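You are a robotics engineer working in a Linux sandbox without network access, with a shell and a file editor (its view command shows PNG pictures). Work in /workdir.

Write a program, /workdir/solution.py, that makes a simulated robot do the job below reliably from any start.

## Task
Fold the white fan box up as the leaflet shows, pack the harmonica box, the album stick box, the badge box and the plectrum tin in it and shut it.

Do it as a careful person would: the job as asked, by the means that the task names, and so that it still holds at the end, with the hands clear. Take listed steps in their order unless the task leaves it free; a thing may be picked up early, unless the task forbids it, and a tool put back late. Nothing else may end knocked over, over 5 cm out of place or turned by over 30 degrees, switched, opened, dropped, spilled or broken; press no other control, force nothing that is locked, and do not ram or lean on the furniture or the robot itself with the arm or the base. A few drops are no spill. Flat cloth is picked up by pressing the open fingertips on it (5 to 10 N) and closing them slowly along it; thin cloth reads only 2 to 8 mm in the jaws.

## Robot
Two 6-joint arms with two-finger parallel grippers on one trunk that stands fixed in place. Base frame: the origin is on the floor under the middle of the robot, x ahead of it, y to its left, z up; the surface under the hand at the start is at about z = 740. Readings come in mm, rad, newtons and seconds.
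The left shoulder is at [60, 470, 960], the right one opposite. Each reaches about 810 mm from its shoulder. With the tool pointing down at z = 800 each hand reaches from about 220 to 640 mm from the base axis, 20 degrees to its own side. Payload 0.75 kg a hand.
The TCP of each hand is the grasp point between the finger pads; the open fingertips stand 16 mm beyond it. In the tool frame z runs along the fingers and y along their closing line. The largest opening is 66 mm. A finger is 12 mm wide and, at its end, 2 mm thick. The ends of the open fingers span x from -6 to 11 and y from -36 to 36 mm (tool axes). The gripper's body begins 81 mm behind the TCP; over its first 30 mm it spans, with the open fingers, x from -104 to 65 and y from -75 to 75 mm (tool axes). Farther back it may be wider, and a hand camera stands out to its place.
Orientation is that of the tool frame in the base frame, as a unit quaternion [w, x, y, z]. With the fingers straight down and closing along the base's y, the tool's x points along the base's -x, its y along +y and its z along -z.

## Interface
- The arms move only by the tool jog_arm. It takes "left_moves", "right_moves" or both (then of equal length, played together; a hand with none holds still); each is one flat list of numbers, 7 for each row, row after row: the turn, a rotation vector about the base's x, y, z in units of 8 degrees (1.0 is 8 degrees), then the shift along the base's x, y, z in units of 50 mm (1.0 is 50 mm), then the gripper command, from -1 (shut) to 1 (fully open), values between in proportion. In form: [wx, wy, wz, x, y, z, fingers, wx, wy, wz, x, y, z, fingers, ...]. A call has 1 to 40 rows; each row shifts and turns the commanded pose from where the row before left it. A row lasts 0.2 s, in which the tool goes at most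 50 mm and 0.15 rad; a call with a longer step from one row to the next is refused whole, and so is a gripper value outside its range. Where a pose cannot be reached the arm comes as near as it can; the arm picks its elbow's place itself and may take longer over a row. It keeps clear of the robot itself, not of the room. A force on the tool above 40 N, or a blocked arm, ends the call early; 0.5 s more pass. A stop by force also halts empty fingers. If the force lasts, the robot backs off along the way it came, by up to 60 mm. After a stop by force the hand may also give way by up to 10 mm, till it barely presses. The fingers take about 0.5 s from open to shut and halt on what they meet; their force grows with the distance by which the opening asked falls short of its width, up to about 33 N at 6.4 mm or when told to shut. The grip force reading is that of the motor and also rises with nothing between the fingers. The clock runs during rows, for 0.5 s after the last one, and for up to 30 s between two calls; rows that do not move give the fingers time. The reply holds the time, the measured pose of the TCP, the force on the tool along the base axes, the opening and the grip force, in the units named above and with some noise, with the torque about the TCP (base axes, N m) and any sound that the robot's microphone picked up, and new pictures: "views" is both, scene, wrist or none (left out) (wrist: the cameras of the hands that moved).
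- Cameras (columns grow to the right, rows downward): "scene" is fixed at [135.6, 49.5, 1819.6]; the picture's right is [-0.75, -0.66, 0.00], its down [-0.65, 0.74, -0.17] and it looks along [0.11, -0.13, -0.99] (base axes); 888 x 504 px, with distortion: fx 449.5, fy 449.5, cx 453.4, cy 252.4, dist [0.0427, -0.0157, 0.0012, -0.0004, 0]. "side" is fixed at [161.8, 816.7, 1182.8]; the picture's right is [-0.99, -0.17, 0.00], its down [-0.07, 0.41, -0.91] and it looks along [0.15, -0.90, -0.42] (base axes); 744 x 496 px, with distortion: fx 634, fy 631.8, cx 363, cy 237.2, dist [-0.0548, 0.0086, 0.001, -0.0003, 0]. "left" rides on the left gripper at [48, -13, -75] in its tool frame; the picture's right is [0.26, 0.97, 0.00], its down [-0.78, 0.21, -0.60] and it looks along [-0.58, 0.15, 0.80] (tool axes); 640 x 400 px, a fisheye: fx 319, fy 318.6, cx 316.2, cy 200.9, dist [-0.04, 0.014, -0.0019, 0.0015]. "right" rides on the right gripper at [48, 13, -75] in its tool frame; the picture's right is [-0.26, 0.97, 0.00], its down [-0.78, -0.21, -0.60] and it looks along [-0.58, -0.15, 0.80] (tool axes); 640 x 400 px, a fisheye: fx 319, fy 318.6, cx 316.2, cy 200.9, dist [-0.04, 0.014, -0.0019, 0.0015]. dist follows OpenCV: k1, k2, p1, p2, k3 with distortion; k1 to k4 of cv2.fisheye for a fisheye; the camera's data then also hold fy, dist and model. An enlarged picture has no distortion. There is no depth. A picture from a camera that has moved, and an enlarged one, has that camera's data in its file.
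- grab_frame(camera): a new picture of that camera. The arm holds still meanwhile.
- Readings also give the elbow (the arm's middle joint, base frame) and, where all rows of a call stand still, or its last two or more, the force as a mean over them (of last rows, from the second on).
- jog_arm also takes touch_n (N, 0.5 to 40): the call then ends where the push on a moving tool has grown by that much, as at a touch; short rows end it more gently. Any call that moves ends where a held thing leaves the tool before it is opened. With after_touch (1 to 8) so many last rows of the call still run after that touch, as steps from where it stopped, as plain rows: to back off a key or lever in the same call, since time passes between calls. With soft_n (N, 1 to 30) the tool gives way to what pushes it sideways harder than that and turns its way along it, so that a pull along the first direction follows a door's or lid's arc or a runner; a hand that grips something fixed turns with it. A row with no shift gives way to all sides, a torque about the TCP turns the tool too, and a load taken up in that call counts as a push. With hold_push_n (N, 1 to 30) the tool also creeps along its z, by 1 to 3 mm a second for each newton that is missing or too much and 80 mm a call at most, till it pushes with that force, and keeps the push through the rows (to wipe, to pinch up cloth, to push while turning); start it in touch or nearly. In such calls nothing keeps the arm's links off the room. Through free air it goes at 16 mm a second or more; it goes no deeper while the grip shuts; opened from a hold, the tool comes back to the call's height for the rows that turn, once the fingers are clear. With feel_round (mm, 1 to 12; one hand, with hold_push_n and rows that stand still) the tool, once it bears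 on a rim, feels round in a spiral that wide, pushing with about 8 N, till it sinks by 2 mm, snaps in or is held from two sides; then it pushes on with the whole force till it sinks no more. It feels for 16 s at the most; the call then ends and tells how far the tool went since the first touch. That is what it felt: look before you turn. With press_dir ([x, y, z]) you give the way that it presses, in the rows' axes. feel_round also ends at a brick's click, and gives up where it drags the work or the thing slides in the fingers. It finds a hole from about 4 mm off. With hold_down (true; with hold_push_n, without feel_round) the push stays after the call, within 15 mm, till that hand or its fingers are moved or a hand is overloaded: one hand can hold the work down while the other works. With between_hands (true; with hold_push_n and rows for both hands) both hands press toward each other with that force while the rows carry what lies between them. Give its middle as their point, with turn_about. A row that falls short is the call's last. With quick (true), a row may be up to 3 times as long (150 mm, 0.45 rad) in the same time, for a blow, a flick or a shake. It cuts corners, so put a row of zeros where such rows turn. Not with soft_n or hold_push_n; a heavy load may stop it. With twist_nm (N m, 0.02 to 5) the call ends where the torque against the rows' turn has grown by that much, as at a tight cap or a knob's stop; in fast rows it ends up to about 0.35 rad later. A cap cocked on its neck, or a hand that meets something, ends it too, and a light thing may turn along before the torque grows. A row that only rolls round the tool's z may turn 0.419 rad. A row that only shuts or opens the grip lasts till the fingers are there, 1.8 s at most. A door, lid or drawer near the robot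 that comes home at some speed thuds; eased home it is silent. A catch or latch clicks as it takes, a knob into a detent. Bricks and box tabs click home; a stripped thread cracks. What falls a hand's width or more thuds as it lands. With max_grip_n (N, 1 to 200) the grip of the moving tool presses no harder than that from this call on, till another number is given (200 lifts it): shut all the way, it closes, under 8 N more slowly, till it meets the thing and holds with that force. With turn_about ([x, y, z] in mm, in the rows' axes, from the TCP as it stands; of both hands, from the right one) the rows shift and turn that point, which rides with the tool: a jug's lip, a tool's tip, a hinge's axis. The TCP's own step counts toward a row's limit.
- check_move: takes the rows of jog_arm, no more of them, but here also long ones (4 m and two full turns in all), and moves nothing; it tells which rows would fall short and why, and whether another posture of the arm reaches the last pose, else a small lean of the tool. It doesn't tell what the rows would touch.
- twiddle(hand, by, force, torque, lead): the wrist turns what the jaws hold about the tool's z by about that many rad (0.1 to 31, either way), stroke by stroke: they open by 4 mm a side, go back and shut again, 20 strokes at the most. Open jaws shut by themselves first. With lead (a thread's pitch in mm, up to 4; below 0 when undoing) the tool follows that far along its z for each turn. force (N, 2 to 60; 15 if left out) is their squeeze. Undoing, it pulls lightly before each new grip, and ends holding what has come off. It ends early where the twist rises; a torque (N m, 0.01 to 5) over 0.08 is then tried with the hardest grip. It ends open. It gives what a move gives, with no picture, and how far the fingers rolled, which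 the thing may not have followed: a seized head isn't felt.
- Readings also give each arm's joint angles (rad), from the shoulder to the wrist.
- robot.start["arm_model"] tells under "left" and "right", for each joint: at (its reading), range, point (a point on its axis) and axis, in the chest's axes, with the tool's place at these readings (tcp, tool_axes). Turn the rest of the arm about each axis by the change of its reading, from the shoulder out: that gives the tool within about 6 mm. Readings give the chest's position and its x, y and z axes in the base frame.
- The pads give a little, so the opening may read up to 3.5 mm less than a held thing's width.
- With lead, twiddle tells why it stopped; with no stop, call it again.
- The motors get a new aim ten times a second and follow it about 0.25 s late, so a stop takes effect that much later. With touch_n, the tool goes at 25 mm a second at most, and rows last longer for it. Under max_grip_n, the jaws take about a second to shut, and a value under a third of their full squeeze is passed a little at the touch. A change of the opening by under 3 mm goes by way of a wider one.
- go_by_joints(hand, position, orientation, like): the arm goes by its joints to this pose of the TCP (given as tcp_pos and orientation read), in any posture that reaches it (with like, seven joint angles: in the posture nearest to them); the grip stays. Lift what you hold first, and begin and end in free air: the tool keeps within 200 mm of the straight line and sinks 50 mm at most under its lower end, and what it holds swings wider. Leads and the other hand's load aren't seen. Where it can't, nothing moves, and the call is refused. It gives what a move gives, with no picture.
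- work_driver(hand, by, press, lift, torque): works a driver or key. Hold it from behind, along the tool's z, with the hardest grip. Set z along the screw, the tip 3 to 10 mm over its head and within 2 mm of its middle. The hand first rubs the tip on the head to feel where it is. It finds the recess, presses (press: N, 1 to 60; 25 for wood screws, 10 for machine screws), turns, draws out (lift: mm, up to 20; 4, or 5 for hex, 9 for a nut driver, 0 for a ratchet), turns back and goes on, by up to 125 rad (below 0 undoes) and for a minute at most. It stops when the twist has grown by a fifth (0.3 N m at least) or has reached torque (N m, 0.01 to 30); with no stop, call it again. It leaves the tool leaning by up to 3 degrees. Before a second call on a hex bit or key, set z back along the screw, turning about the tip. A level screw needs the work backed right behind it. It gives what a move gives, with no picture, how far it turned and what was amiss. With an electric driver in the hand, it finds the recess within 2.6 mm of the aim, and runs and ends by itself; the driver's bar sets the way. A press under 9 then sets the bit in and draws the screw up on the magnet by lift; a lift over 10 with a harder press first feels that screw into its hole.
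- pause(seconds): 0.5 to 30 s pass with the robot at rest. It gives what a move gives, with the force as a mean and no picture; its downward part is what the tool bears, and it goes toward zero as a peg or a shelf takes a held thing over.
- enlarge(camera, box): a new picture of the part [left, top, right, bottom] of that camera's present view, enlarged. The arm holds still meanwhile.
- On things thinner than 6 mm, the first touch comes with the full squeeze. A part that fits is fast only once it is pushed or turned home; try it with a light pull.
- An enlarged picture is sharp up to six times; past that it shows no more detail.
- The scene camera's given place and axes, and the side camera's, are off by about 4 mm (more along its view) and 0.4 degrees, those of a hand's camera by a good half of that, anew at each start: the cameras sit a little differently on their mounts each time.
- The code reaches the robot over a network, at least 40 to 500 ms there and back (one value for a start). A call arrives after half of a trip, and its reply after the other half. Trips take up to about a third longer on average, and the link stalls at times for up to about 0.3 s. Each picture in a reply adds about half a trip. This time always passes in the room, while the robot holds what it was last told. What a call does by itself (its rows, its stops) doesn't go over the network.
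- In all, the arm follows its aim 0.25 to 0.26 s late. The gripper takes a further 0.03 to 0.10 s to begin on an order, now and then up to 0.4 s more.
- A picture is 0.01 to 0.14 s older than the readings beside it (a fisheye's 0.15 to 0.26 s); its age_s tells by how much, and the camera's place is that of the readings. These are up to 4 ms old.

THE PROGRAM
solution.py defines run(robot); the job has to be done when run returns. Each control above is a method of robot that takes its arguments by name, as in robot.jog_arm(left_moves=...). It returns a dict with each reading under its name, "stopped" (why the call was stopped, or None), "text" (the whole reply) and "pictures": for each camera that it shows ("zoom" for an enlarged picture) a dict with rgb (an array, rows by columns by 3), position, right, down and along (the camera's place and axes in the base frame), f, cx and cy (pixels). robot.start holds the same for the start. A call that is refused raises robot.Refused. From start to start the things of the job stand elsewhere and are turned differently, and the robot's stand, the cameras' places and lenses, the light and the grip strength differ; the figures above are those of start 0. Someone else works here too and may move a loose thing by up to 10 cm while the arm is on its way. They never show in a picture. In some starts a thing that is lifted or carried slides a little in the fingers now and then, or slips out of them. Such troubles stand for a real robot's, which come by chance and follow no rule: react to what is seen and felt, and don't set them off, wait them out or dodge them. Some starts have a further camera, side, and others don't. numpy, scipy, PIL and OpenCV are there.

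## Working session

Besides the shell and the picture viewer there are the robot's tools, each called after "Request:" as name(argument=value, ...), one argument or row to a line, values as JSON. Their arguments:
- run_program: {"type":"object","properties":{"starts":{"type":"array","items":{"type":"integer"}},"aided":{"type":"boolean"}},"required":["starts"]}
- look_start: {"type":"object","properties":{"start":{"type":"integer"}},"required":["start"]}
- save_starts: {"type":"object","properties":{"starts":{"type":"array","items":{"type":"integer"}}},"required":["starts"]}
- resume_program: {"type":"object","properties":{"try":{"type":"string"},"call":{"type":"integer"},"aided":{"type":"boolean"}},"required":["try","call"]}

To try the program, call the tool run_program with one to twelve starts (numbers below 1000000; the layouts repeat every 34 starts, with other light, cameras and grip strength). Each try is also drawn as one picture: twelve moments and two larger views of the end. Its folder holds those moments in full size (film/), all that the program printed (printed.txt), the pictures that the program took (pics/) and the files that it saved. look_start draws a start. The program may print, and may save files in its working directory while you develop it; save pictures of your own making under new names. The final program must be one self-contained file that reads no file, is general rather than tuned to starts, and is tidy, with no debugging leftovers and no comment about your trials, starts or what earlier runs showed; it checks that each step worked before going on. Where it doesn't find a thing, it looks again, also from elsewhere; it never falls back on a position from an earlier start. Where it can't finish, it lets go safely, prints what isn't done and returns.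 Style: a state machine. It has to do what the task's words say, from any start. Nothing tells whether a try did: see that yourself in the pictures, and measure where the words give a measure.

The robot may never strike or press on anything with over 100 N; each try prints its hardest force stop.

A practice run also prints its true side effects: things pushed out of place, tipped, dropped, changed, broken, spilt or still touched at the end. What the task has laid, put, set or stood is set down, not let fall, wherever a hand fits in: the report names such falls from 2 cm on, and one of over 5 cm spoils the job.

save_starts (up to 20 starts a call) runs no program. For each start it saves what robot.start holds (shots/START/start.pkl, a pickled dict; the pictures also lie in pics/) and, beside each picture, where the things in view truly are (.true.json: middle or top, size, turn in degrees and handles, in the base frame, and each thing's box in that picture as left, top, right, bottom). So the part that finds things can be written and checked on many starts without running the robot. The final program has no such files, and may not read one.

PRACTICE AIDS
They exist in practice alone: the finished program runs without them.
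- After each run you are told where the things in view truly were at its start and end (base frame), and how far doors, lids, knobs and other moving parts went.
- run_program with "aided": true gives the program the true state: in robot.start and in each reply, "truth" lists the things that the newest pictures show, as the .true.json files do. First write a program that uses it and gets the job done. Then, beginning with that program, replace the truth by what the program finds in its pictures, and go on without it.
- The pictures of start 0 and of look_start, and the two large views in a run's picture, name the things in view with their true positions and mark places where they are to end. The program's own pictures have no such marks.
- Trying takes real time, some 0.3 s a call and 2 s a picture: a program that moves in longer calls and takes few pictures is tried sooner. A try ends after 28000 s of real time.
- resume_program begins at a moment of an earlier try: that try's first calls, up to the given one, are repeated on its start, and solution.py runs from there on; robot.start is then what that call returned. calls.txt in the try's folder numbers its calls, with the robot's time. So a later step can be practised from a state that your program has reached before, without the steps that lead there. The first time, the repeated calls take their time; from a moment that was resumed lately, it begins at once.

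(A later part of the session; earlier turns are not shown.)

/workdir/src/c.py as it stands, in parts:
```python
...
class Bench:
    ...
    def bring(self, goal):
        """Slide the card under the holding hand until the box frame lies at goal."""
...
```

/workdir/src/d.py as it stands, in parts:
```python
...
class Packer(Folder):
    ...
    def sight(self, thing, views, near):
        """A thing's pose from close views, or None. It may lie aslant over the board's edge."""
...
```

Request:
run_program(
  starts=[0,8,15,29],
  aided=true,
)

```text
start 0: the program ran to its end; ended at 267 s after 145 calls; force stops 0; side effects: fan box is still touched; picture: runs/055_start0/film.png
truly, at the start (base frame, mm): white fan box middle [412.0, -129.0, 750.0], turned 0.0 degrees; harmonica box middle [359.0, 318.0, 760.0], turned 108.0 degrees; white fan box inside top [412.0, -127.0, 752.0], turned 0.0 degrees; album stick box middle [311.0, -363.0, 758.0], turned -176.0 degrees; badge box middle [394.0, -443.0, 758.0], turned -158.0 degrees; plectrum tin middle [282.0, 212.0, 758.0], turned -55.0 degrees; white fan box left lid wing middle [308.0, 64.0, 750.0], turned to 0.0 degrees (shut 90.0, open 0.0); white fan box lid middle [412.0, 61.0, 750.0], turned to 0.0 degrees (shut 90.0, open 0.0); white fan box left back ear middle [298.0, -32.0, 750.0], turned to 0.0 degrees (shut 90.0, open 0.0); white fan box back wall middle [412.0, -31.0, 750.0], turned to -0.0 degrees (shut 90.0, open 0.0); packing project board middle [397.0, -70.0, 744.0], turned -90.0 degrees; white fan box lid flap middle [412.0, 148.0, 750.0], turned to 0.0 degrees (shut 90.0, open 0.0); white fan box left side middle [297.0, -129.0, 750.0], turned to 0.0 degrees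 (shut 90.0, open 0.0); white fan box right lid wing middle [516.0, 64.0, 750.0], turned to 0.0 degrees (shut 90.0, open 0.0); white fan box right back ear middle [526.0, -32.0, 750.0], turned to 0.0 degrees (shut 90.0, open 0.0); white fan box right side middle [527.0, -129.0, 750.0], turned to 0.0 degrees (shut 90.0, open 0.0)
truly, at the end (base frame, mm): white fan box middle [408.0, -91.0, 750.0], turned 0.0 degrees; harmonica box middle [521.0, 260.0, 760.0], turned 90.0 degrees; white fan box inside top [408.0, -90.0, 752.0], turned 0.0 degrees; album stick box middle [311.0, -363.0, 758.0], turned -176.0 degrees; badge box middle [394.0, -443.0, 758.0], turned -158.0 degrees; plectrum tin middle [282.0, 212.0, 758.0], turned -55.0 degrees; packing project board middle [396.0, -70.0, 744.0], turned -90.0 degrees; white fan box back wall middle [407.0, 6.0, 750.0], turned to 0.2 degrees (shut 90.0, open 0.0); white fan box right back ear middle [490.0, -8.0, 785.0], turned to 60.3 degrees (shut 90.0, open 0.0); white fan box left back ear middle [325.0, -9.0, 785.0], turned to 57.7 degrees (shut 90.0, open 0.0); white fan box right side middle [511.0, -91.0, 772.0], turned to 57.2 degrees (shut 90.0, open 0.0); white fan box left side middle [305.0, -92.0, 772.0], turned to 57.0 degrees (shut 90.0, open 0.0); white fan box front wall middle [409.0, -185.0, 765.0], turned to 33.0 degrees (shut 90.0, open 0.0); white fan box lid middle [407.0, 98.0, 751.0], turned to -0.1 degrees (shut 90.0, open 0.0); white fan box right front ear middle [490.0, -173.0, 786.0], turned to 61.2 degrees (shut 90.0, open 0.0); white fan box left front ear middle [327.0, -176.0, 785.0], turned to 58.1 degrees (shut 90.0, open 0.0)
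truly, parts that move: white fan box left lid wing turns from 90 (shut) to 0 (open) degrees: 0 at the start, 0 to 0.1 on the way, 0 at the end; white fan box lid turns from 90 (shut) to 0 (open) degrees: 0 at the start, -0.2 to 0 on the way, -0.1 at the end; white fan box left back ear turns from 90 (shut) to 0 (open) degrees: 0 at the start, -0.7 to 57.7 on the way, 57.7 at the end; white fan box back wall turns from 90 (shut) to 0 (open) degrees: -0 at the start, -0 to 0.2 on the way, 0.2 at the end; white fan box lid flap turns from 90 (shut) to 0 (open) degrees: 0 at the start, 0 to 0 on the way, 0 at the end; white fan box left side turns from 90 (shut) to 0 (open) degrees: 0 at the start, 0 to 67.6 on the way, 57 at the end; white fan box right lid wing turns from 90 (shut) to 0 (open) degrees: 0 at the start, 0 to 0 on the way, 0 at the end; white fan box right back ear turns from 90 (shut) to 0 (open) degrees: 0 at the start, -0.6 to 60.3 on the way, 60.3 at the end
clear: stopped in row 16 (left hand): the held thing left the tool; the commanded pose is now the measured one
while letting go: the harmonica box has slipped out

start 8: the program ran to its end; ended at 174 s after 127 calls; force stops 0; side effects: fan box is still touched; picture: runs/055_start8/film.png
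truly, at the start (base frame, mm): white fan box middle [512.0, -179.0, 750.0], turned 0.0 degrees; harmonica box middle [522.0, 289.0, 758.0], turned 171.0 degrees; white fan box inside top [512.0, -177.0, 752.0], turned 0.0 degrees; album stick box middle [380.0, -358.0, 758.0], turned -97.0 degrees; badge box middle [624.0, -425.0, 758.0], turned 52.0 degrees; plectrum tin middle [510.0, 194.0, 758.0], turned -61.0 degrees; white fan box left front ear middle [397.0, -276.0, 750.0], turned to -0.0 degrees (shut 90.0, open 0.0); white fan box inner wall middle [512.0, -333.0, 750.0], turned to 0.0 degrees (shut 90.0, open 0.0); white fan box wall top middle [512.0, -305.0, 750.0], turned to -0.0 degrees (shut 90.0, open 0.0); white fan box front wall middle [512.0, -276.0, 750.0], turned to -0.0 degrees (shut 90.0, open 0.0); white fan box left side middle [397.0, -179.0, 750.0], turned to 0.0 degrees (shut 90.0, open 0.0); white fan box left lid wing middle [408.0, 14.0, 750.0], turned to 0.0 degrees (shut 90.0, open 0.0); white fan box right front ear middle [626.0, -276.0, 750.0], turned to -0.0 degrees (shut 90.0, open 0.0); white fan box left back ear middle [397.0, -82.0, 750.0], turned to 0.0 degrees (shut 90.0, open 0.0); packing project board middle [497.0, -120.0, 744.0], turned -90.0 degrees; white fan box lid flap middle [512.0, 98.0, 750.0], turned to 0.0 degrees (shut 90.0, open 0.0)
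truly, at the end (base frame, mm): white fan box middle [489.0, -98.0, 750.0], turned -1.0 degrees; harmonica box middle [522.0, 289.0, 758.0], turned 171.0 degrees; white fan box inside top [489.0, -96.0, 752.0], turned -1.0 degrees; album stick box middle [380.0, -358.0, 758.0], turned -97.0 degrees; badge box middle [624.0, -425.0, 758.0], turned 52.0 degrees; plectrum tin middle [627.0, 204.0, 758.0], turned -122.0 degrees; white fan box back wall middle [491.0, -1.0, 751.0], turned to 0.3 degrees (shut 90.0, open 0.0); packing project board middle [497.0, -120.0, 744.0], turned -90.0 degrees; white fan box left back ear middle [377.0, 1.0, 751.0], turned to 0.2 degrees (shut 90.0, open 0.0); white fan box left side middle [374.0, -95.0, 751.0], turned to 0.2 degrees (shut 90.0, open 0.0); white fan box right back ear middle [606.0, -4.0, 751.0], turned to 0.2 degrees (shut 90.0, open 0.0); white fan box right side middle [604.0, -101.0, 751.0], turned to 0.2 degrees (shut 90.0, open 0.0); white fan box lid middle [494.0, 91.0, 751.0], turned to -0.4 degrees (shut 90.0, open 0.0); white fan box front wall middle [487.0, -195.0, 751.0], turned to 0.1 degrees (shut 90.0, open 0.0); white fan box left lid wing middle [390.0, 97.0, 751.0], turned to 0.1 degrees (shut 90.0, open 0.0); white fan box right lid wing middle [598.0, 92.0, 751.0], turned to 0.1 degrees (shut 90.0, open 0.0)
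truly, parts that move: white fan box left front ear turns from 90 (shut) to 0 (open) degrees: -0 at the start, -0 to 0.1 on the way, 0.1 at the end; white fan box inner wall turns from 90 (shut) to 0 (open) degrees: 0 at the start, 0 to 0 on the way, 0 at the end; white fan box wall top turns from 90 (shut) to 0 (open) degrees: -0 at the start, -0 to -0 on the way, 0 at the end; white fan box front wall turns from 90 (shut) to 0 (open) degrees: -0 at the start, -0 to 0.1 on the way, 0.1 at the end; white fan box left side turns from 90 (shut) to 0 (open) degrees: 0 at the start, 0 to 0.2 on the way, 0.2 at the end; white fan box left lid wing turns from 90 (shut) to 0 (open) degrees: 0 at the start, 0 to 0.1 on the way, 0.1 at the end; white fan box right front ear turns from 90 (shut) to 0 (open) degrees: -0 at the start, -0 to 0.1 on the way, 0.1 at the end; white fan box left back ear turns from 90 (shut) to 0 (open) degrees: 0 at the start, 0 to 0.2 on the way, 0.2 at the end
clear: the plectrum tin does not stay where it was seen
sides: the card does not slide to where the hands reach it
fault sides a hand fell short of its aim

start 15: the program ran to its end; ended at 253 s after 148 calls; force stops 0; side effects: fan box is still touched; picture: runs/055_start15/film.png
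truly, at the start (base frame, mm): white fan box middle [404.0, -12.0, 750.0], turned 0.0 degrees; harmonica box middle [501.0, 370.0, 760.0], turned 167.0 degrees; white fan box inside top [404.0, -10.0, 752.0], turned 0.0 degrees; album stick box middle [244.0, -244.0, 758.0], turned -103.0 degrees; badge box middle [383.0, -252.0, 758.0], turned 143.0 degrees; plectrum tin middle [315.0, 319.0, 758.0], turned 5.0 degrees; white fan box left front ear middle [289.0, -108.0, 750.0], turned to -0.0 degrees (shut 90.0, open 0.0); white fan box front wall middle [403.0, -109.0, 750.0], turned to -0.0 degrees (shut 90.0, open 0.0); white fan box wall top middle [403.0, -138.0, 750.0], turned to -0.0 degrees (shut 90.0, open 0.0); white fan box inner wall middle [403.0, -166.0, 750.0], turned to -0.0 degrees (shut 90.0, open 0.0); white fan box left side middle [289.0, -11.0, 750.0], turned to 0.0 degrees (shut 90.0, open 0.0); packing project board middle [389.0, 47.0, 744.0], turned -90.0 degrees; white fan box right front ear middle [518.0, -110.0, 750.0], turned to -0.0 degrees (shut 90.0, open 0.0); white fan box left lid wing middle [302.0, 181.0, 750.0], turned to 0.0 degrees (shut 90.0, open 0.0); white fan box lid middle [405.0, 178.0, 750.0], turned to 0.0 degrees (shut 90.0, open 0.0); white fan box lid flap middle [406.0, 265.0, 750.0], turned to 0.0 degrees (shut 90.0, open 0.0)
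truly, at the end (base frame, mm): white fan box middle [404.0, -76.0, 750.0], turned 2.0 degrees; harmonica box middle [501.0, 370.0, 760.0], turned 167.0 degrees; white fan box inside top [404.0, -74.0, 752.0], turned 2.0 degrees; album stick box middle [244.0, -244.0, 758.0], turned -103.0 degrees; badge box middle [498.0, -313.0, 758.0], turned 179.0 degrees; plectrum tin middle [315.0, 319.0, 758.0], turned 5.0 degrees; white fan box back wall middle [401.0, 21.0, 750.0], turned to 0.2 degrees (shut 90.0, open 0.0); packing project board middle [389.0, 47.0, 744.0], turned -90.0 degrees; white fan box right back ear middle [483.0, 8.0, 785.0], turned to 61.0 degrees (shut 90.0, open 0.0); white fan box left back ear middle [319.0, 6.0, 785.0], turned to 56.7 degrees (shut 90.0, open 0.0); white fan box right side middle [507.0, -73.0, 772.0], turned to 57.6 degrees (shut 90.0, open 0.0); white fan box left side middle [301.0, -79.0, 772.0], turned to 57.3 degrees (shut 90.0, open 0.0); white fan box front wall middle [406.0, -169.0, 765.0], turned to 34.6 degrees (shut 90.0, open 0.0); white fan box lid middle [399.0, 113.0, 751.0], turned to -0.1 degrees (shut 90.0, open 0.0); white fan box right front ear middle [487.0, -156.0, 786.0], turned to 61.1 degrees (shut 90.0, open 0.0); white fan box left front ear middle [325.0, -161.0, 786.0], turned to 59.6 degrees (shut 90.0, open 0.0)
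truly, parts that move: white fan box left front ear turns from 90 (shut) to 0 (open) degrees: -0 at the start, -0.9 to 93.1 on the way, 59.6 at the end; white fan box front wall turns from 90 (shut) to 0 (open) degrees: -0 at the start, -0 to 83.6 on the way, 34.6 at the end; white fan box wall top turns from 90 (shut) to 0 (open) degrees: -0 at the start, -0 to 52.7 on the way, 36.5 at the end; white fan box inner wall turns from 90 (shut) to 0 (open) degrees: -0 at the start, -0.7 to 7.6 on the way, -0.2 at the end; white fan box left side turns from 90 (shut) to 0 (open) degrees: 0 at the start, 0 to 67.2 on the way, 57.3 at the end; white fan box right front ear turns from 90 (shut) to 0 (open) degrees: -0 at the start, -0.9 to 93 on the way, 61.1 at the end; white fan box left lid wing turns from 90 (shut) to 0 (open) degrees: 0 at the start, 0 to 0.1 on the way, 0.1 at the end; white fan box lid turns from 90 (shut) to 0 (open) degrees: 0 at the start, -0.1 to 0 on the way, -0.1 at the end

start 29: the program ran to its end; ended at 264 s after 140 calls; force stops 0; side effects: fan box is still touched; picture: runs/055_start29/film.png
truly, at the start (base frame, mm): white fan box middle [369.0, -29.0, 750.0], turned 0.0 degrees; harmonica box middle [414.0, 364.0, 760.0], turned -91.0 degrees; white fan box inside top [369.0, -27.0, 752.0], turned 0.0 degrees; album stick box middle [248.0, -231.0, 758.0], turned -94.0 degrees; badge box middle [270.0, -334.0, 758.0], turned -105.0 degrees; plectrum tin middle [503.0, 360.0, 758.0], turned -153.0 degrees; white fan box inner wall middle [369.0, -183.0, 750.0], turned to -0.0 degrees (shut 90.0, open 0.0); white fan box wall top middle [369.0, -155.0, 750.0], turned to -0.0 degrees (shut 90.0, open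 0.0); white fan box front wall middle [369.0, -126.0, 750.0], turned to -0.0 degrees (shut 90.0, open 0.0); white fan box right front ear middle [484.0, -126.0, 750.0], turned to -0.0 degrees (shut 90.0, open 0.0); white fan box left front ear middle [255.0, -126.0, 750.0], turned to -0.0 degrees (shut 90.0, open 0.0); white fan box left lid wing middle [265.0, 163.0, 750.0], turned to 0.0 degrees (shut 90.0, open 0.0); white fan box lid middle [369.0, 160.0, 750.0], turned to 0.0 degrees (shut 90.0, open 0.0); white fan box lid flap middle [369.0, 248.0, 750.0], turned to 0.0 degrees (shut 90.0, open 0.0); white fan box back wall middle [369.0, 68.0, 750.0], turned to -0.0 degrees (shut 90.0, open 0.0); white fan box left back ear middle [254.0, 68.0, 750.0], turned to 0.0 degrees (shut 90.0, open 0.0)
truly, at the end (base frame, mm): white fan box middle [393.0, -79.0, 750.0], turned 1.0 degrees; harmonica box middle [414.0, 364.0, 760.0], turned -91.0 degrees; white fan box inside top [393.0, -77.0, 752.0], turned 1.0 degrees; album stick box middle [378.0, -340.0, 758.0], turned 180.0 degrees; badge box middle [270.0, -334.0, 758.0], turned -105.0 degrees; plectrum tin middle [503.0, 360.0, 758.0], turned -153.0 degrees; white fan box back wall middle [390.0, 18.0, 750.0], turned to 0.2 degrees (shut 90.0, open 0.0); packing project board middle [397.0, 30.0, 744.0], turned -90.0 degrees; white fan box right back ear middle [473.0, 6.0, 785.0], turned to 60.5 degrees (shut 90.0, open 0.0); white fan box left back ear middle [308.0, 2.0, 785.0], turned to 58.2 degrees (shut 90.0, open 0.0); white fan box right side middle [496.0, -76.0, 772.0], turned to 56.1 degrees (shut 90.0, open 0.0); white fan box left side middle [290.0, -81.0, 772.0], turned to 56.1 degrees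 (shut 90.0, open 0.0); white fan box front wall middle [395.0, -172.0, 765.0], turned to 33.7 degrees (shut 90.0, open 0.0); white fan box lid middle [388.0, 110.0, 751.0], turned to -0.1 degrees (shut 90.0, open 0.0); white fan box right front ear middle [477.0, -160.0, 786.0], turned to 59.7 degrees (shut 90.0, open 0.0); white fan box left front ear middle [312.0, -165.0, 785.0], turned to 57.7 degrees (shut 90.0, open 0.0)
truly, parts that move: white fan box inner wall turns from 90 (shut) to 0 (open) degrees: -0 at the start, -0.3 to 11.3 on the way, -0.3 at the end; white fan box wall top turns from 90 (shut) to 0 (open) degrees: -0 at the start, -0 to 94.4 on the way, 38 at the end; white fan box front wall turns from 90 (shut) to 0 (open) degrees: -0 at the start, -0 to 81 on the way, 33.7 at the end; white fan box right front ear turns from 90 (shut) to 0 (open) degrees: -0 at the start, -0 to 91 on the way, 59.7 at the end; white fan box left front ear turns from 90 (shut) to 0 (open) degrees: -0 at the start, -1.3 to 91.1 on the way, 57.7 at the end; white fan box left lid wing turns from 90 (shut) to 0 (open) degrees: 0 at the start, 0 to 0 on the way, 0 at the end; white fan box lid turns from 90 (shut) to 0 (open) degrees: 0 at the start, -0.2 to 0 on the way, -0.1 at the end; white fan box lid flap turns from 90 (shut) to 0 (open) degrees: 0 at the start, 0 to 0 on the way, 0 at the end
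clear: stopped in row 24 (right hand): the held thing left the tool; the commanded pose is now the measured one
```

```bash
cd /workdir; ls runs/055_start0 | head -50; cut -c1-210 runs/055_start0/log.txt | head -120
```

```text
calls.txt
film
film.png
log.txt
look0004.jpg
look0037.jpg
look0041.jpg
look0067.jpg
look0070.jpg
look0073.jpg
look0075.jpg
look0077.jpg
look0088.jpg
look0090.jpg
look0101.jpg
look0103.jpg
look0105.jpg
look0112.jpg
look0115.jpg
look0118.jpg
look0125.jpg
look0128.jpg
look0131.jpg
look0145.jpg
pics
printed.txt
solution.py
state_0000_survey.pkl
state_0004_calibrate.pkl
state_0040_clear.pkl
state_0040_plan.pkl
state_0066_clear.pkl
state_0069_sides.pkl
state_0101_front_ears.pkl
state_0112_back_ears.pkl
state_0125_front.pkl
state_0145_roll.pkl
=== survey [0] 0s
[4] look [ 405.2 -131.2] -0.2  333/0.88 333/0.88 cpu 0.2
      true [412.0, -129.0, 750.0] 0.0 t0 
=== calibrate [4] 4s
[5] 9s calibrate:1458 l [ -7.3 214.7 139.5] err [ 0.6  3.5 -0.5] F [-3.9  3.6 -0.6] w 65.9
[7] 12s calibrate:1458 l [-17.1 132.3  97.1] err [ 0.6  1.2 -2.8] F [ 4.2 -3.1 -1.3] w 65.9
[9] 15s calibrate:1458 l [  3.1 101.5 109.3] err [ 0.6  0.3 -0.7] F [-1.7  1.3  0.4] w 65.9
[11] 18s calibrate:1458 l [ 33.  111.3  89.3] err [ 0.6  0.1 -0.7] F [-0.5  0.3  0.8] w 65.9
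[13] 20s calibrate:1458 l [-78.9 192.2  99.1] err [-1.   1.3 -0.9] F [ 2.9 -2.4 -0.7] w 65.9
[15] 23s calibrate:1458 l [ 21.2 262.2 109.5] err [-0.7  1.  -0.4] F [-2.6  1.5  0.6] w 65.9
[17] 26s calibrate:1458 l [  0.2 231.1 138.2] err [-1.7  0.  -1.8] F [ 2.9 -3.9 -0.1] w 65.9
[19] 28s retire:827 l [  0.2 231.3 157.4] err [-1.8  0.2 -2.6] F [-0.5 -0.3 -1. ] w 65.9
[21] 34s calibrate:1458 r [-15.6 -49.4 128.7] err [ 1.4 -0.6 -1.3] F [-2.2 -1.2  0.4] w 65.9
[23] 36s calibrate:1458 r [-47.9 -89.1  99.4] err [-1.  -0.1 -0.6] F [ 2.3  1.6 -1.6] w 65.9
[25] 40s calibrate:1458 r [ 32.6 -89.  110. ] err [-0.5 -0.2  0. ] F [-1.9 -1.7 -0.1] w 65.9
[27] 43s calibrate:1458 r [ 62.9 -17.8  90. ] err [-0.   1.   0.1] F [-3.  -0.3 -0.5] w 65.9
[29] 46s calibrate:1458 r [-77.6 -29.1  99.1] err [-0.6  0.1 -0.8] F [ 1.5  1.6 -1.3] w 65.9
[31] 48s calibrate:1458 r [-16.5 -89.  111.1] err [ 0.3 -0.   1. ] F [-1.1 -2.3 -0.6] w 65.9
[33] 52s calibrate:1458 r [  1.8 -18.7 139.7] err [-1.3  0.2 -0.3] F [-2.  -1.5 -0.8] w 65.9
[35] 53s retire:827 r [  2.  -18.7 158.9] err [-1.   0.2 -1.1] F [ 0.3  0.2 -2.2] w 65.9
[37] look [ 405.2 -131.2] -0.2  335/0.88 335/0.88 cpu 0.2
      true [412.0, -129.0, 750.0] 0.0 t0 
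=== plan [40] 62s
=== clear [40] 62s
[41] look [ 408.1 -132.6] -0.4  329/0.87 329/0.87 cpu 0.2
      true [412.0, -129.0, 750.0] 0.0 t0 
   find harmonica box [358.8 312.3 760.1] yaw 107 tilt [-1.1  1. ] | true [359.0, 318.0, 760.0] 108.0 0
   find album stick box [ 305.5 -365.7  758.3] yaw 3 tilt [0.4 1. ] | true [311.0, -363.0, 758.0] -176.0 0
   find badge box [ 387.6 -445.7  758.2] yaw 112 tilt [ 0.8 -1.2] | true [394.0, -443.0, 758.0] -158.0 0
   find plectrum tin [281.3 207.6 758.6] yaw -0 tilt [-1.  -1.2] | true [282.0, 212.0, 758.0] -55.0 0
   find harmonica box [358.8 312.3 760.1] yaw 107 tilt [-1.1  1. ] | true [359.0, 318.0, 760.0] 108.0 0
[52] 74s pick:1243 l [-106.8  431.3  112.4] err [-0.6  0.2  0. ] F [ 0.3 -1.   1. ] w 65.9
[54] 76s pick:1245 l [-52.8 447.6  87.6] err [ 0.9  0.1 -0.5] F [-1.9  1.6  0.5] w 65.9
   sight harmonica box [358.7 313.5 759.2] yaw 107 tilt [-0.  0.] | true [359.0, 318.0, 760.0] 108.0 0
[56] 78s pick:1256 l [-50.2 437.4  32.8] err [ 0.1 -0.1  0.2] F [-2.3  1.5  1.2] w 54.1
[57] 80s pick:1257 l [-54.3 448.2   7.5] err [-0.5 -0.6  0.3] F [ 0.8 -0.7  1.3] w 54.1
[58] 82s pick:1260 l [-54.1 449.    7. ] err [-0.2  0.3 -0.2] F [ 0.4 -0.1  1.3] w 31.0
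[59] 83s pick:1266 l [-52.6 442.6  20.5] err [-0.6 -0.1 -0.3] F [-0.3  0.  -3.4] w 31.0
   choose_parking harmonica box [528.1 255.6 760.3] yaw 90 tilt [0. 0.] | true [359.0, 318.0, 760.0] 108.0 0
  STOP stopped in row 16 (left hand): the held thing left the tool; the commanded pose is now the measured one []
   heard: thud
[60] 88s put:1297 l [115.  393.   64.7] err [0. 0. 0.] F [ 0.7 -1.   0.3] w 28.2
FAULT stopped in row 16 (left hand): the held thing left the tool; the commanded pose is now the measured one
   choose_parking harmonica box [528.1 255.6 760.3] yaw 90 tilt [0. 0.] | true [359.0, 318.0, 760.0] 108.0 0
[61] 92s put:1297 l [115.8 393.   64.5] err [-1.1  0.4 -1.6] F [ 0.6 -0.5  1.8] w 22.6
[62] 93s recover:1410 l [112.4 382.5  82.2] err [-3.6  0.1 -5. ] F [-2.5  1.9 -1. ] w 36.7
[63] 95s retire:827 l [110.6 383.6 159. ] err [ -5.3   1.3 -10.6] F [ 0.1 -0.6 -2.8] w 36.7
[65] 99s retire:827 r [-327.3 -102.3  210. ] err [ 0.  -0.  -0.1] F [-0.2 -0.6  0.2] w 65.9
=== clear [66] 100s
[67] look [ 408.1 -132.6] -0.4  328/0.86 328/0.86 cpu 0.2
      true [412.0, -129.0, 750.0] 0.0 t0 
   find harmonica box [519.2 253.5 760.1] yaw 89 tilt [-1.2  1. ] | true [521.0, 260.0, 760.0] 90.0 0
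=== sides [69] 100s
[70] look [ 408.1 -132.6] -0.4  328/0.86 328/0.86 cpu 0.1
      true [412.0, -129.0, 750.0] 0.0 t0 
[71] 106s hold:854 l [ 1.1 37.3 14.1] err [ 1.1  2.3 -1.4] F [-2.3  3.6  1.7] w 49.3
[72] 108s hold:855 l [ 3.5 36.2  6.9] err [3.5 1.2 0.3] F [ 7.  -9.5 22.7] w 49.4
[73] look [ 408.  -132.4] -0.4  301/0.86 301/0.86 cpu 0.2
      true [412.0, -129.0, 750.0] 0.0 t0 
[74] 111s bring:871 l [ 1.6 68.6  6.7] err [-4.3 -1.9  0.2] F [ 3.3 -5.4 26.1] w 49.5
[75] look [ 406.6 -105.7] -0.6  292/0.86 292/0.86 cpu 0.2
      true [410.0, -102.0, 750.0] 0.0 t0 
[76] 114s bring:871 l [ 5.2 48.6  6.8] err [-1.5 -1.2  0.3] F [ 6.6 -7.6 23. ] w 49.9
[77] look [ 408.3 -100.4] -0.6  297/0.87 297/0.87 cpu 0.2
      true [412.0, -96.0, 750.0] 0.0 t0 
[78] 118s lift_edge:923 r [-114.6  -39.3   35. ] err [ 0.4 -1.4  0.9] F [-0.2  0.5  1. ] w 65.9
[78] 118s lift_edge:923 l [ 3.2 43.4  6.7] err [-1.9 -1.   0.2] F [ 8.9 -5.3 30.9] w 49.9
[79] 119s touch_edge:905 r [-115.9  -30.4   16.7] err [0.1 2.2 1.2] F [-1.6 -0.8  1.1] w 65.9
[80] 120s touch_edge:906 r [-110.7  -31.1   13.1] err [-2.6  1.6  2.7] F [-10.4  -0.7   0.7] w 65.9
[81] 122s lift_edge:926 r [-115.9  -32.7   16.2] err [-0.2 -1.8 -1.5] F [ 1.3  1.2 -1.9] w 65.9
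[82] 123s touch_edge:905 r [-117.1  -34.1   13.9] err [-1.1 -1.5 -1.5] F [0.1 0.8 0.8] w 65.9
[83] 125s touch_edge:906 r [-110.2  -32.3   12.9] err [-2.1  0.3  2.5] F [-12.1  -2.3   4.8] w 65.9
[84] 128s lift_edge:930 r [-96.5 -32.5  46.3] err [ 1.7 -0.1  0.6] F [-8.   0.2  0.6] w 65.9
[85] 131s fold_side:945 r [-50.8 -36.6  90.1] err [ 2.7 -0.7  1. ] F [ 0.4 -0.8 -1.5] w 65.9
[86] 132s retire:827 r [-52.4 -38.1 129.1] err [ 1.2 -2.2 -0.5] F [ 0.6  0.1 -1.1] w 65.9
[88] look [407.3 -99.1] -0.2 s-=67 276/0.92 276/0.92 cpu 0.2
      true [411.0, -95.0, 750.0] 0.0 t0 ls=67
   white share {('side', -1): 0} 0.0
[89] 137s bring:871 l [-6.9 45.9  7. ] err [-0.5  1.3  0.4] F [ 4.3 -2.3 24.7] w 49.1
[90] look [399.5 -97.3] 0.1 s-=67 271/0.91 271/0.91 cpu 0.1
      true [403.0, -93.0, 750.0] 1.0 t0 ls=67
[91] 142s lift_edge:923 r [115.8 -42.2  33.2] err [ 0.9 -4.3 -0.9] F [0.7 0.4 1.1] w 65.9
[91] 142s lift_edge:923 l [ 1.4 44.7  6.5] err [-0.2  1.9  0. ] F [-2.1 -2.1 28.2] w 49.1
[92] 143s touch_edge:905 r [115.8 -33.5  15.9] err [-0.3 -0.9  0.5] F [-5.7 -2.   0.8] w 65.9
[93] 145s touch_edge:906 r [109.9 -33.   12.6] err [ 1.9 -0.3  2.2] F [13.1  2.7 11.8] w 65.9
[94] 146s lift_edge:926 r [114.6 -32.7  15.9] err [-0.4  0.2 -1.5] F [-5.  -2.6  1.3] w 65.9
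[95] 147s touch_edge:905 r [116.1 -32.7  14.5] err [ 0.1 -0.1 -0.9] F [-5.  -2.5  0.7] w 65.9
[96] 149s touch_edge:906 r [109.  -33.7  12.6] err [ 1.  -1.   2.2] F [11.5  1.5 11.6] w 65.9
[97] 152s lift_edge:930 r [ 94.5 -35.3  44.8] err [-2.6 -1.8 -0.9] F [10.8  1.4  0.7] w 65.9
[98] 155s fold_side:945 r [ 54.  -35.7  87.8] err [ 0.5  0.2 -1.3] F [ 0.   0.4 -1.8] w 65.9
[99] 156s retire:827 r [ 53.6 -36.4 128.2] err [ 0.  -0.6 -1.4] F [ 0.4 -0.2 -1.5] w 65.9
[101] look [398.3 -96.5] -0.5 s-=67 s+=65 270/1.00 270/1.00 cpu 0.2
      true [402.0, -93.0, 750.0] 0.0 t0 rs=66 ls=67
   white share {('side', 1): 0} 0.0
=== front_ears [101] 158s
[102] 161s bring:871 l [ 8.1 43.5  6.6] err [-2.5  0.5  0.1] F [ 2.1 -2.4 27.9] w 49.3
[103] look [403.7 -97.4] -0.4 s-=67 s+=65 270/0.99 270/0.99 cpu 0.2
      true [407.0, -93.0, 750.0] 0.0 t0 rs=66 ls=67
[104] 163s bring:871 l [ 6.1 46.1  6.4] err [-0.7  2.4 -0.1] F [ 3.6 -3.6 28. ] w 49.3
[105] look [406.4 -96.3] -0.2 s-=67 s+=65 268/0.99 268/0.99 cpu 0.2
      true [410.0, -92.0, 750.0] 0.0 t0 rs=65 ls=67
[106] 169s fold_ear:957 r [ 102.  -109.7   22.1] err [ 0.3 -2.8 -1.4] F [-0.1  0.6  0.6] w 36.2
[107] 175s fold_ear:958 r [  61.4 -112.7   78.2] err [-0.1  0.6 -0.3] F [ 0.5 -0.7 -2.1] w 36.2
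[108] 178s fold_ear:957 r [-101.6 -105.5   24.3] err [0.1 1.3 0.9] F [ 0.  -0.4  0.1] w 36.2
[109] 183s fold_ear:958 r [ -60.9 -112.7   78. ] err [ 0.6  0.6 -0.4] F [ 0.3 -0.6 -1.8] w 36.2
[110] 184s retire:827 r [ -61.1 -112.1  129.5] err [ 0.3  1.1 -0.1] F [ 0.2  0.4 -1.8] w 36.2
[112] look [405.8 -96.1] -0.2 s-=63 s+=60 fe+=61 fe-=59 263/0.88 263/0.88 cpu 0.2
      true [409.0, -92.0, 750.0] 0.0 t0 rs=60 ls=63 rfe=61 lfe=58
   white share {('front ear', 1): 0} 0.0
   white share {('front ear', -1): 0} 0.0
=== back_ears [112] 186s
[113] 190s retire:827 l [  4.   42.5 128.1] err [-0.8  0.  -1.5] F [ 0.4  0.9 -2.1] w 49.3
[115] look [405.9 -96.3] -0.2 s-=63 s+=59 fe+=61 fe-=59 286/0.89 286/0.89 cpu 0.2
      true [410.0, -92.0, 750.0] 0.0 t0 lfe=58 ls=63
[116] 197s hold:854 r [  0.2 -32.3  15. ] err [ 0.2 -2.3 -0.1] F [-2.2 -1.2  1.2] w 49.9
[117] 199s hold:855 r [  3.6 -30.8   8.2] err [ 3.6 -0.8  2.1] F [ 2.8  1.4 27.8] w 50.1
[118] look [406.2 -95.3] -0.2 s-=63 s+=59 fe+=61 fe-=59 256/0.96 256/0.96 cpu 0.2
      true [410.0, -91.0, 750.0] 0.0 t0 rfe=61 lfe=58 rs=60 ls=63
[119] 204s fold_ear:957 l [102.5 109.2  22. ] err [ 0.8  2.3 -1.4] F [ 1.2 -1.   1.5] w 35.4
[120] 210s fold_ear:958 l [ 60.6 112.1  76.5] err [-0.9 -1.1 -1.9] F [-0.6 -0.4 -2.1] w 35.4
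```

```bash
cd /workdir && cut -c1-200 runs/055_start8/log.txt | sed -n 20,150p
```

```text
[35] 49s retire:827 r [-102.9   24.   160.1] err [-0.2  0.   0.1] F [ 0.2 -0.2 -1.7] w 66.2
[37] look [ 510.7 -174.1] -0.0  338/0.89 338/0.89 cpu 0.2
      true [512.0, -179.0, 750.0] 0.0 t0 
=== plan [40] 58s
=== clear [40] 58s
[41] look [ 519.8 -178.8] 0.0  338/0.89 338/0.89 cpu 0.2
      true [512.0, -179.0, 750.0] 0.0 t0 
   find harmonica box [528.6 285.8 760.1] yaw 173 tilt [1.2 3.1] | true [522.0, 289.0, 758.0] 171.0 17
   find album stick box [ 388.2 -358.   758.1] yaw 83 tilt [ 0.4 -0.8] | true [380.0, -358.0, 758.0] -97.0 0
   find badge box [ 631.3 -424.8  758.1] yaw 142 tilt [ 1.2 -0.8] | true [624.0, -425.0, 758.0] 52.0 0
   find plectrum tin [517.3 192.  758.4] yaw 0 tilt [-2.5 -1.3] | true [510.0, 194.0, 758.0] -61.0 0
   find plectrum tin [517.3 192.  758.4] yaw 0 tilt [-2.5 -1.3] | true [510.0, 194.0, 758.0] -61.0 0
[52] 66s pick:1243 l [-47.4 404.6 111.8] err [ 0.4  2.3 -1.4] F [-0.1  0.   0.6] w 65.8
[54] 68s pick:1245 l [ -2.4 373.6  90.1] err [-2.3 -1.4  0.5] F [-2.8  3.8  0.7] w 65.8
   sight plectrum tin None | true [510.0, 194.0, 758.0] -61.0 0
   sight plectrum tin [517.3 191.  759.6] yaw 173 tilt [-0. -0.] | true [510.0, 194.0, 758.0] -61.0 0
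[56] 71s pick:1243 l [-41.6 406.6 116.6] err [ 1.6 -0.5  1.1] F [ 0.  -0.3  1. ] w 65.8
[58] 72s pick:1245 l [ -0.  372.9  90.1] err [-0.5 -0.8 -0.4] F [-3.7  3.2  0.6] w 65.8
   sight plectrum tin None | true [510.0, 194.0, 758.0] -61.0 0
   sight plectrum tin [516.8 191.4 759.9] yaw 162 tilt [-0. -0.] | true [510.0, 194.0, 758.0] -61.0 0
[60] 75s pick:1243 l [-35.7 415.1 116.3] err [0.7 1.  0.5] F [ 0.8 -0.7  0.6] w 65.8
[62] 77s pick:1245 l [  0.3 372.2  89.4] err [-0.4 -1.3 -1.5] F [-2.1  2.4  0.9] w 65.8
   sight plectrum tin None | true [510.0, 194.0, 758.0] -61.0 0
   sight plectrum tin [516.9 191.6 760. ] yaw 153 tilt [-0. -0.] | true [510.0, 194.0, 758.0] -61.0 0
FAULT the plectrum tin does not stay where it was seen
[64] 79s recover:1410 l [-10.2 359.2 105.3] err [ 0.2 -3.4 -4.5] F [ 0.7 -1.1 -1.8] w 65.8
[65] 80s retire:827 l [-11.9 359.8 166.1] err [-1.4 -2.9 -3.7] F [ 0.3 -1.1 -1.2] w 65.8
[67] 83s retire:827 r [-440.   -52.8  210.1] err [-0.2 -1.6 -0.7] F [0.4 0.5 0.4] w 66.2
=== clear [68] 84s
[69] look [ 519.8 -178.8] 0.0  338/0.89 338/0.89 cpu 0.2
      true [512.0, -179.0, 750.0] 0.0 t0 
   find plectrum tin [517.3 192.  758.4] yaw 0 tilt [-2.5 -1.3] | true [510.0, 194.0, 758.0] -61.0 0
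[72] 91s pick:1243 l [-49.3 401.1 112.5] err [-1.6 -1.4 -0.7] F [ 0.6 -0.1  1.7] w 65.8
[74] 92s pick:1245 l [  0.2 376.   89.5] err [ 0.3  1.  -0.1] F [-3.3  3.7  0. ] w 65.8
   sight plectrum tin None | true [510.0, 194.0, 758.0] -61.0 0
   sight plectrum tin [519.9 198.2 756. ] yaw 165 tilt [-2.2 11.8] | true [510.0, 194.0, 758.0] -61.0 0
[76] 95s pick:1243 l [-48.4 401.9 103.5] err [-0.9 -2.2 -0.9] F [ 0.2 -1.5  1. ] w 65.8
[78] 97s pick:1245 l [  3.9 381.4  85.2] err [ 1.7  0.1 -0.8] F [-2.6  3.1  0.4] w 65.8
   sight plectrum tin [517.7 193.  758.2] yaw 177 tilt [-0.  0.] | true [510.0, 194.0, 758.0] -61.0 0
[80] 99s pick:1256 l [ -5.  362.6  36.2] err [3.3 0.2 4.1] F [0.  0.1 0.3] w 65.8
[81] 101s pick:1257 l [ -1.3 378.6   8.5] err [-1.8  2.8 -0.7] F [-0.5 -0.4  0.9] w 65.8
[82] 103s pick:1260 l [ -2.  379.6   6.1] err [-2.6  3.7 -3.1] F [-0.6  1.2  1.4] w 47.2
[83] 104s pick:1266 l [ -3.4 369.3  18.7] err [ 0.7  0.6 -2.7] F [ 0.7  0.2 -2.3] w 47.2
   choose_parking plectrum tin [627.8 200.2 758.2] yaw 0 tilt [0. 0.] | true [510.0, 194.0, 758.0] -61.0 0
[84] 110s put:1297 l [111.2 386.5  59.8] err [-3.4  3.4 -4.3] F [0.3 0.2 1.1] w 47.2
   load [-0.  0. -0.] [0. 0. 0.]
[86] 111s put:1300 l [114.3 385.3  18.3] err [-0.2  2.1 -1.8] F [-2.9  1.8  1.1] w 47.2
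[87] 113s put:1301 l [121.2 380.7   9.1] err [ 6.6 -2.5 13.5] F [-5.7  2.6  9. ] w 47.2
[88] 116s let_go:1312 l [115.7 381.8  83.7] err [ 1.1 -1.4 -0.4] F [-0.2 -0.6 -2.2] w 56.5
[89] 118s retire:827 l [116.4 382.7 129.8] err [ 1.9 -0.5 -0. ] F [ 0.2 -0.3 -0.8] w 56.5
   find plectrum tin [633.3 201.7 758.4] yaw -0 tilt [-3.  -1.2] | true [627.0, 204.0, 758.0] -122.0 0
=== sides [92] 120s
[93] look [ 519.8 -178.8] 0.0  337/0.89 337/0.89 cpu 0.2
      true [512.0, -179.0, 750.0] 0.0 t0 
[94] 125s hold:854 r [  2.6 -31.1  15.9] err [ 2.6 -1.1  0.7] F [-3.2 -1.1  2. ] w 49.7
[95] 127s hold:855 r [  3.2 -32.2   8.6] err [ 3.2 -2.2  2.4] F [ 9.6  2.4 25.6] w 49.0
[96] look [ 519.6 -178.9] -0.0  310/0.93 310/0.93 cpu 0.2
      true [512.0, -179.0, 750.0] 0.0 t0 
[97] 131s bring:871 r [-12.3  36.8   8.3] err [  6.6 -12.    2.1] F [ 5.  -0.6 31.6] w 50.0
[98] look [ 509.4 -115.1] -3.2  314/0.92 314/0.92 cpu 0.2
      true [502.0, -115.0, 750.0] -3.0 t0 
[99] 134s bring:871 r [-13.  -13.4   8.2] err [-0.7 -2.8  2. ] F [ 1.8  0.9 26.7] w 50.0
[100] look [ 501.3 -103.1] -3.5  318/0.93 318/0.93 cpu 0.2
      true [493.0, -103.0, 750.0] -3.0 t0 
[101] 136s bring:871 r [ -6.5 -22.7   8.4] err [ 0.5 -2.4  2.3] F [ 3.8  2.7 28.5] w 49.1
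[102] look [ 499.9 -101.8] -3.3  317/0.93 317/0.93 cpu 0.1
      true [492.0, -102.0, 750.0] -3.0 t0 
[103] 138s bring:871 r [-10.1 -20.9   8.3] err [-3.6 -0.4  2.1] F [-0.4  0.5 27.4] w 49.6
[104] look [496.3 -99.5] -3.2  315/0.93 315/0.93 cpu 0.2
      true [488.0, -99.0, 750.0] -3.0 t0 
[105] 141s bring:871 r [ -5.6 -20.8   8.4] err [-1.2  1.   2.2] F [ 1.8  2.  26.9] w 50.1
[106] look [497.2 -98.5] -3.0  314/0.92 314/0.92 cpu 0.2
      true [489.0, -98.0, 750.0] -3.0 t0 
FAULT the card does not slide to where the hands reach it
[107] 142s recover:1410 r [-18.5 -40.4   8.6] err [-14.7  -4.3 -20.1] F [ 5.7  6.8 10.7] w 64.8
[108] 144s retire:827 l [-434.9  309.   209.7] err [-1.1  2.9 -1.1] F [-0.1 -1.6 -0.4] w 56.5
[110] 146s retire:827 r [-29.  -59.2 120. ] err [-25.2 -23.1 -49.8] F [-0.5 -0.1 -1.8] w 64.1
=== sides [111] 148s
[112] look [ 481.8 -119.9] -4.2  340/0.90 340/0.90 cpu 0.2
      true [474.0, -120.0, 750.0] -4.0 t0 
[113] 154s hold:854 r [  1.  -29.5  17.3] err [1.  0.5 2.2] F [-1.9 -1.   1.8] w 50.0
[114] 155s hold:855 r [  3.2 -29.    8.7] err [3.2 1.  2.5] F [ 7.6  5.8 27.4] w 49.4
[115] look [ 481.8 -119.9] -4.2  313/0.92 313/0.92 cpu 0.2
      true [474.0, -120.0, 750.0] -4.0 t0 
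[116] 158s bring:871 r [ 19.6 -10.9   8.3] err [ 0.4 -5.2  2.2] F [-2.9 -1.3 30.1] w 49.9
[117] look [ 495.4 -103.7] -2.4  314/0.93 314/0.93 cpu 0.1
      true [488.0, -103.0, 750.0] -2.0 t0 
[118] 161s bring:871 r [  7.2 -23.1   8.4] err [-1.7 -0.9  2.3] F [ 1.4  1.6 27.6] w 50.1
[119] look [496.4 -99.1] -1.6  316/0.93 316/0.93 cpu 0.1
      true [489.0, -99.0, 750.0] -2.0 t0 
[120] 163s bring:871 r [  6.3 -27.    8.3] err [-1.3 -0.5  2.1] F [ 4.   3.9 26.6] w 49.8
[121] look [496.9 -98.4] -1.5  318/0.93 318/0.93 cpu 0.2
      true [489.0, -98.0, 750.0] -1.0 t0 
[122] 166s retire:827 r [  5.8 -29.8 125.4] err [-1.2 -2.6 -4.4] F [-1.3 -0.3 -1.6] w 49.9
[124] look [497.  -98.5] -1.4  338/0.89 338/0.89 cpu 0.2
      true [489.0, -98.0, 750.0] -1.0 t0 
[125] 173s hold:854 l [ 0.6 40.6 16.8] err [0.6 5.6 1.2] F [0.8 0.4 0.6] w 49.9
  STOP None ['left hand out of reach, approached as far as the arm can: row 5 (row 5: joint 2 at its end (1 is at the shoulder); short by 16.0 mm and 0.035 rad)']
[126] 174s hold:855 l [-0.7 41.3  8.2] err [0. 0. 0.] F [ 2.7 -1.8 16.2] w 49.7
FAULT a hand fell short of its aim
      true [489.0, -98.0, 750.0] -1.0 t0 
END 127 174.3 [489.0, -98.0, 750.0] -1.0 t0 
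```

```bash
cd /workdir
grep -v "calibrate:\|touch_edge\|retire" runs/055_start29/log.txt | cut -c1-170 | sed -n 8,75p; grep -rhi "stopped in row\|out of reach" runs/*/printed.txt | sed 's/[0-9.]\+/N/g' | cut -c1-330 | sort | uniq -c | sort -rn | head -12
```

```text
=== clear [40] 65s
[41] look [375.7 -30.3] -0.1  343/0.90 343/0.90 cpu 0.2
      true [369.0, -29.0, 750.0] 0.0 t0 
   find harmonica box [421.9 360.3 759.4] yaw 89 tilt [-1.8  0.4] | true [414.0, 364.0, 760.0] -91.0 0
   find album stick box [ 254.2 -232.   757.7] yaw 86 tilt [-0.  -1.1] | true [248.0, -231.0, 758.0] -94.0 0
   find badge box [ 275.8 -334.9  757.4] yaw 76 tilt [-0.6 -1.1] | true [270.0, -334.0, 758.0] -105.0 0
   find plectrum tin [509.6 356.  758. ] yaw 0 tilt [-4.  -0.9] | true [503.0, 360.0, 758.0] -153.0 0
   find album stick box [ 254.2 -232.   757.7] yaw 86 tilt [-0.1 -1.1] | true [248.0, -231.0, 758.0] -94.0 0
[52] 73s pick:1243 r [-175.1 -198.3  110.7] err [ 0.9 -0.2 -0.3] F [0.3 0.9 1. ] w 65.8
[54] 75s pick:1245 r [-121.8 -201.6   85.7] err [-0.8  0.3 -0.2] F [-1.4 -1.8  0. ] w 65.8
   sight album stick box [ 254.4 -232.1  758.4] yaw 86 tilt [-0.  0.] | true [248.0, -231.0, 758.0] -94.0 0
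[56] 77s pick:1256 r [-121.4 -201.8   35.2] err [-0.5  0.2  0.5] F [0.3 1.1 0.6] w 52.0
[57] 79s pick:1257 r [-120.7 -201.4    6.9] err [0.3 0.6 0.3] F [ 0.8 -0.2  1.1] w 52.0
[58] 81s pick:1260 r [-121.5 -202.3    5.4] err [-0.6 -0.2 -1.3] F [ 0.2 -0.2  2.3] w 28.5
[59] 82s pick:1266 r [-120.7 -200.9   22.3] err [0.2 1.1 0.7] F [ 0.1 -1.5 -1.4] w 28.5
   choose_parking album stick box [ 386.  -341.3  757.8] yaw -0 tilt [0. 0.] | true [248.0, -231.0, 758.0] -94.0 0
  STOP stopped in row 24 (right hand): the held thing left the tool; the commanded pose is now the measured one []
   heard: thud
[60] 89s put:1297 r [  11.3 -311.1   62.1] err [0. 0. 0.] F [-0.8  0.5  0.6] w 20.7
FAULT stopped in row 24 (right hand): the held thing left the tool; the commanded pose is now the measured one
[61] 91s recover:1410 r [  10.9 -311.9   86.4] err [-0.4 -0.9 -0.7] F [ 0.4  0.1 -1.8] w 34.4
=== clear [65] 97s
[66] look [375.7 -30.3] -0.1  344/0.90 344/0.90 cpu 0.2
      true [369.0, -29.0, 750.0] 0.0 t0 
   find album stick box [ 384.  -340.9  757.4] yaw -1 tilt [1.  0.4] | true [378.0, -340.0, 758.0] 180.0 0
=== sides [68] 97s
[69] look [375.7 -30.3] -0.1  343/0.90 343/0.90 cpu 0.2
      true [369.0, -29.0, 750.0] 0.0 t0 
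[70] 104s hold:854 l [-0.4 35.9 16.4] err [-0.4  0.9  0.9] F [-1.7  2.   2.2] w 50.1
[71] 106s hold:855 l [ 1.7 35.2  7.7] err [1.7 0.2 1.2] F [ 3.1 -5.7 29.1] w 50.5
[72] look [376.  -30.9] -0.1  288/0.88 288/0.88 cpu 0.2
      true [369.0, -29.0, 750.0] 0.0 t0 
[73] 110s bring:871 l [24.4 -9.8  7.6] err [1.1 3.6 1.1] F [ 1.1 -0.6 25.2] w 50.3
[74] look [399.  -76.6] 1.5  287/0.88 287/0.88 cpu 0.2
      true [392.0, -75.0, 750.0] 2.0 t0 
[75] 115s lift_edge:923 r [116.6 -41.7  33.8] err [ 1.6 -3.8 -0.3] F [0.9 0.  1.1] w 63.5
[75] 115s lift_edge:923 l [ 2.7 35.7  7.5] err [1.5 3.3 1. ] F [-2.5 -1.4 32.3] w 50.3
[78] 120s lift_edge:926 r [114.6 -34.4  12.7] err [ 0.7 -1.7 -0.8] F [-6.5 -3.   0.8] w 65.8
[81] 126s lift_edge:930 r [ 96.8 -35.4  42. ] err [-0.4 -0.7  0.1] F [12.1  1.7  2. ] w 65.8
[82] 128s fold_side:945 r [ 54.3 -36.2  89.7] err [ 0.8 -0.3  0.6] F [-0.5 -0.8 -1.2] w 65.8
[85] look [398.8 -76.6] 1.3 s+=64 285/0.93 285/0.93 cpu 0.2
      true [392.0, -75.0, 750.0] 2.0 t0 rs=65
   white share {('side', 1): 0} 0.0
[86] 135s bring:871 l [ 6.6 32.9  7.7] err [-2.5  0.8  1.1] F [ 0.1  0.2 27.6] w 50.1
[87] look [402.3 -79.4] 0.9 s+=64 282/0.94 282/0.94 cpu 0.2
      true [396.0, -78.0, 750.0] 1.0 t0 rs=65
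[88] 139s lift_edge:923 r [-114.2  -39.1   34.7] err [ 0.7 -1.3  0.6] F [0.6 1.1 0.5] w 65.8
[88] 139s lift_edge:923 l [ 2.7 36.1  7.5] err [-2.6  1.   1. ] F [ 3.   2.  33.4] w 50.1
[91] 144s lift_edge:926 r [-113.2  -30.9   16. ] err [-0.1  1.3  0.3] F [ 1.6  1.4 -1.4] w 65.8
[94] 149s lift_edge:930 r [-96.1 -34.1  43. ] err [-0.5 -0.5 -0.9] F [-10.3  -1.2   0.3] w 65.8
[95] 152s fold_side:945 r [-52.5 -36.2  88.1] err [ 1.  -0.3 -1. ] F [ 0.2 -0.8 -2.4] w 65.8
[98] look [402.9 -79.8] 1.4 s+=64 s-=66 249/0.97 249/0.97 cpu 0.2
      true [397.0, -78.0, 750.0] 2.0 t0 rs=65 ls=66 lbe=-1
   white share {('side', -1): 0} 0.0
=== front_ears [98] 155s
[99] 158s bring:871 l [ 0.5 36.4  7.6] err [1.8 0.1 1.1] F [ 3.1 -3.  25.7] w 50.7
[100] look [400.9 -79.8] 1.0 s+=64 s-=66 248/0.97 248/0.97 cpu 0.2
      true [395.0, -78.0, 750.0] 1.0 t0 rs=65 ls=66 lbe=-1
[101] 164s fold_ear:957 r [ 100.6 -110.5   21.6] err [-1.1 -3.6 -1.8] F [-0.5  0.1  0.4] w 35.8
[102] 169s fold_ear:958 r [  62.5 -112.1   78.7] err [1.  1.1 0.3] F [ 0.5  0.3 -1.8] w 35.8
[103] 172s fold_ear:957 r [-102.4 -103.4   23.5] err [-0.7  3.5  0. ] F [-0.4 -0.3  1. ] w 35.8
[104] 178s fold_ear:958 r [ -59.7 -114.    79.8] err [ 1.8 -0.8  1.3] F [ 0.4 -0.7 -1.4] w 35.8
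[107] look [400.7 -79.3] 1.1 s+=58 s-=60 fe+=60 fe-=58 250/0.88 250/0.88 cpu 0.2
      true [394.0, -78.0, 750.0] 1.0 t0 rs=59 ls=60 lbe=-1 rfe=60 lfe=58
   white share {('front ear', 1): 0} 0.0
   white share {('front ear', -1): 0} 0.0
=== back_ears [107] 181s
[110] look [400.8 -79.4] 1.0 s+=58 s-=60 fe+=60 fe-=58 287/0.87 287/0.87 cpu 0.2
      7    N ["right hand out of reach, approached as far as the arm can: row N (row N: the arm would meet the robot's body; short by N mm and N rad)"]
      6   STOP stopped in row N (right hand): the force on the tool passed its limit at N N (the readings are from after the stop); the commanded pose is now the measured one
      5    N ['stopped in row N (right hand): the force on the tool passed its limit at N N (the readings are from after the stop); the commanded pose is now the measured one']
      2    N ['right hand out of reach, approached as far as the arm can: row N (row N: joint N at its end (N is at the shoulder); short by N mm and N rad)']
      2    N ['left hand out of reach, approached as far as the arm can: row N (row N: the arm is stretched; short by N mm and N rad)']
      1 clear: stopped in row N (right hand): the held thing left the tool; the commanded pose is now the measured one
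      1 clear: stopped in row N (left hand): the held thing left the tool; the commanded pose is now the measured one
      1   STOP stopped in row N (right hand): the force on the tool passed its limit at N N (the readings are from after the stop) (hand on the other arm); the commanded pose is now the measured one
      1   STOP stopped in row N (right hand): the arm was blocked (hand on the other arm); the commanded pose is now the measured one
      1   STOP stopped in row N (left hand): the arm was blocked (hand on the other arm); the commanded pose is now the measured one
      1   STOP stopped in row N (left hand): the arm was blocked (hand on something outside); the commanded pose is now the measured one
      1    N ['stops so far: N, the hardest at N N', 'stopped in row N (right hand): the force on the tool passed its limit at N N (the readings are from after the stop); the commanded pose is now the measured one']
```

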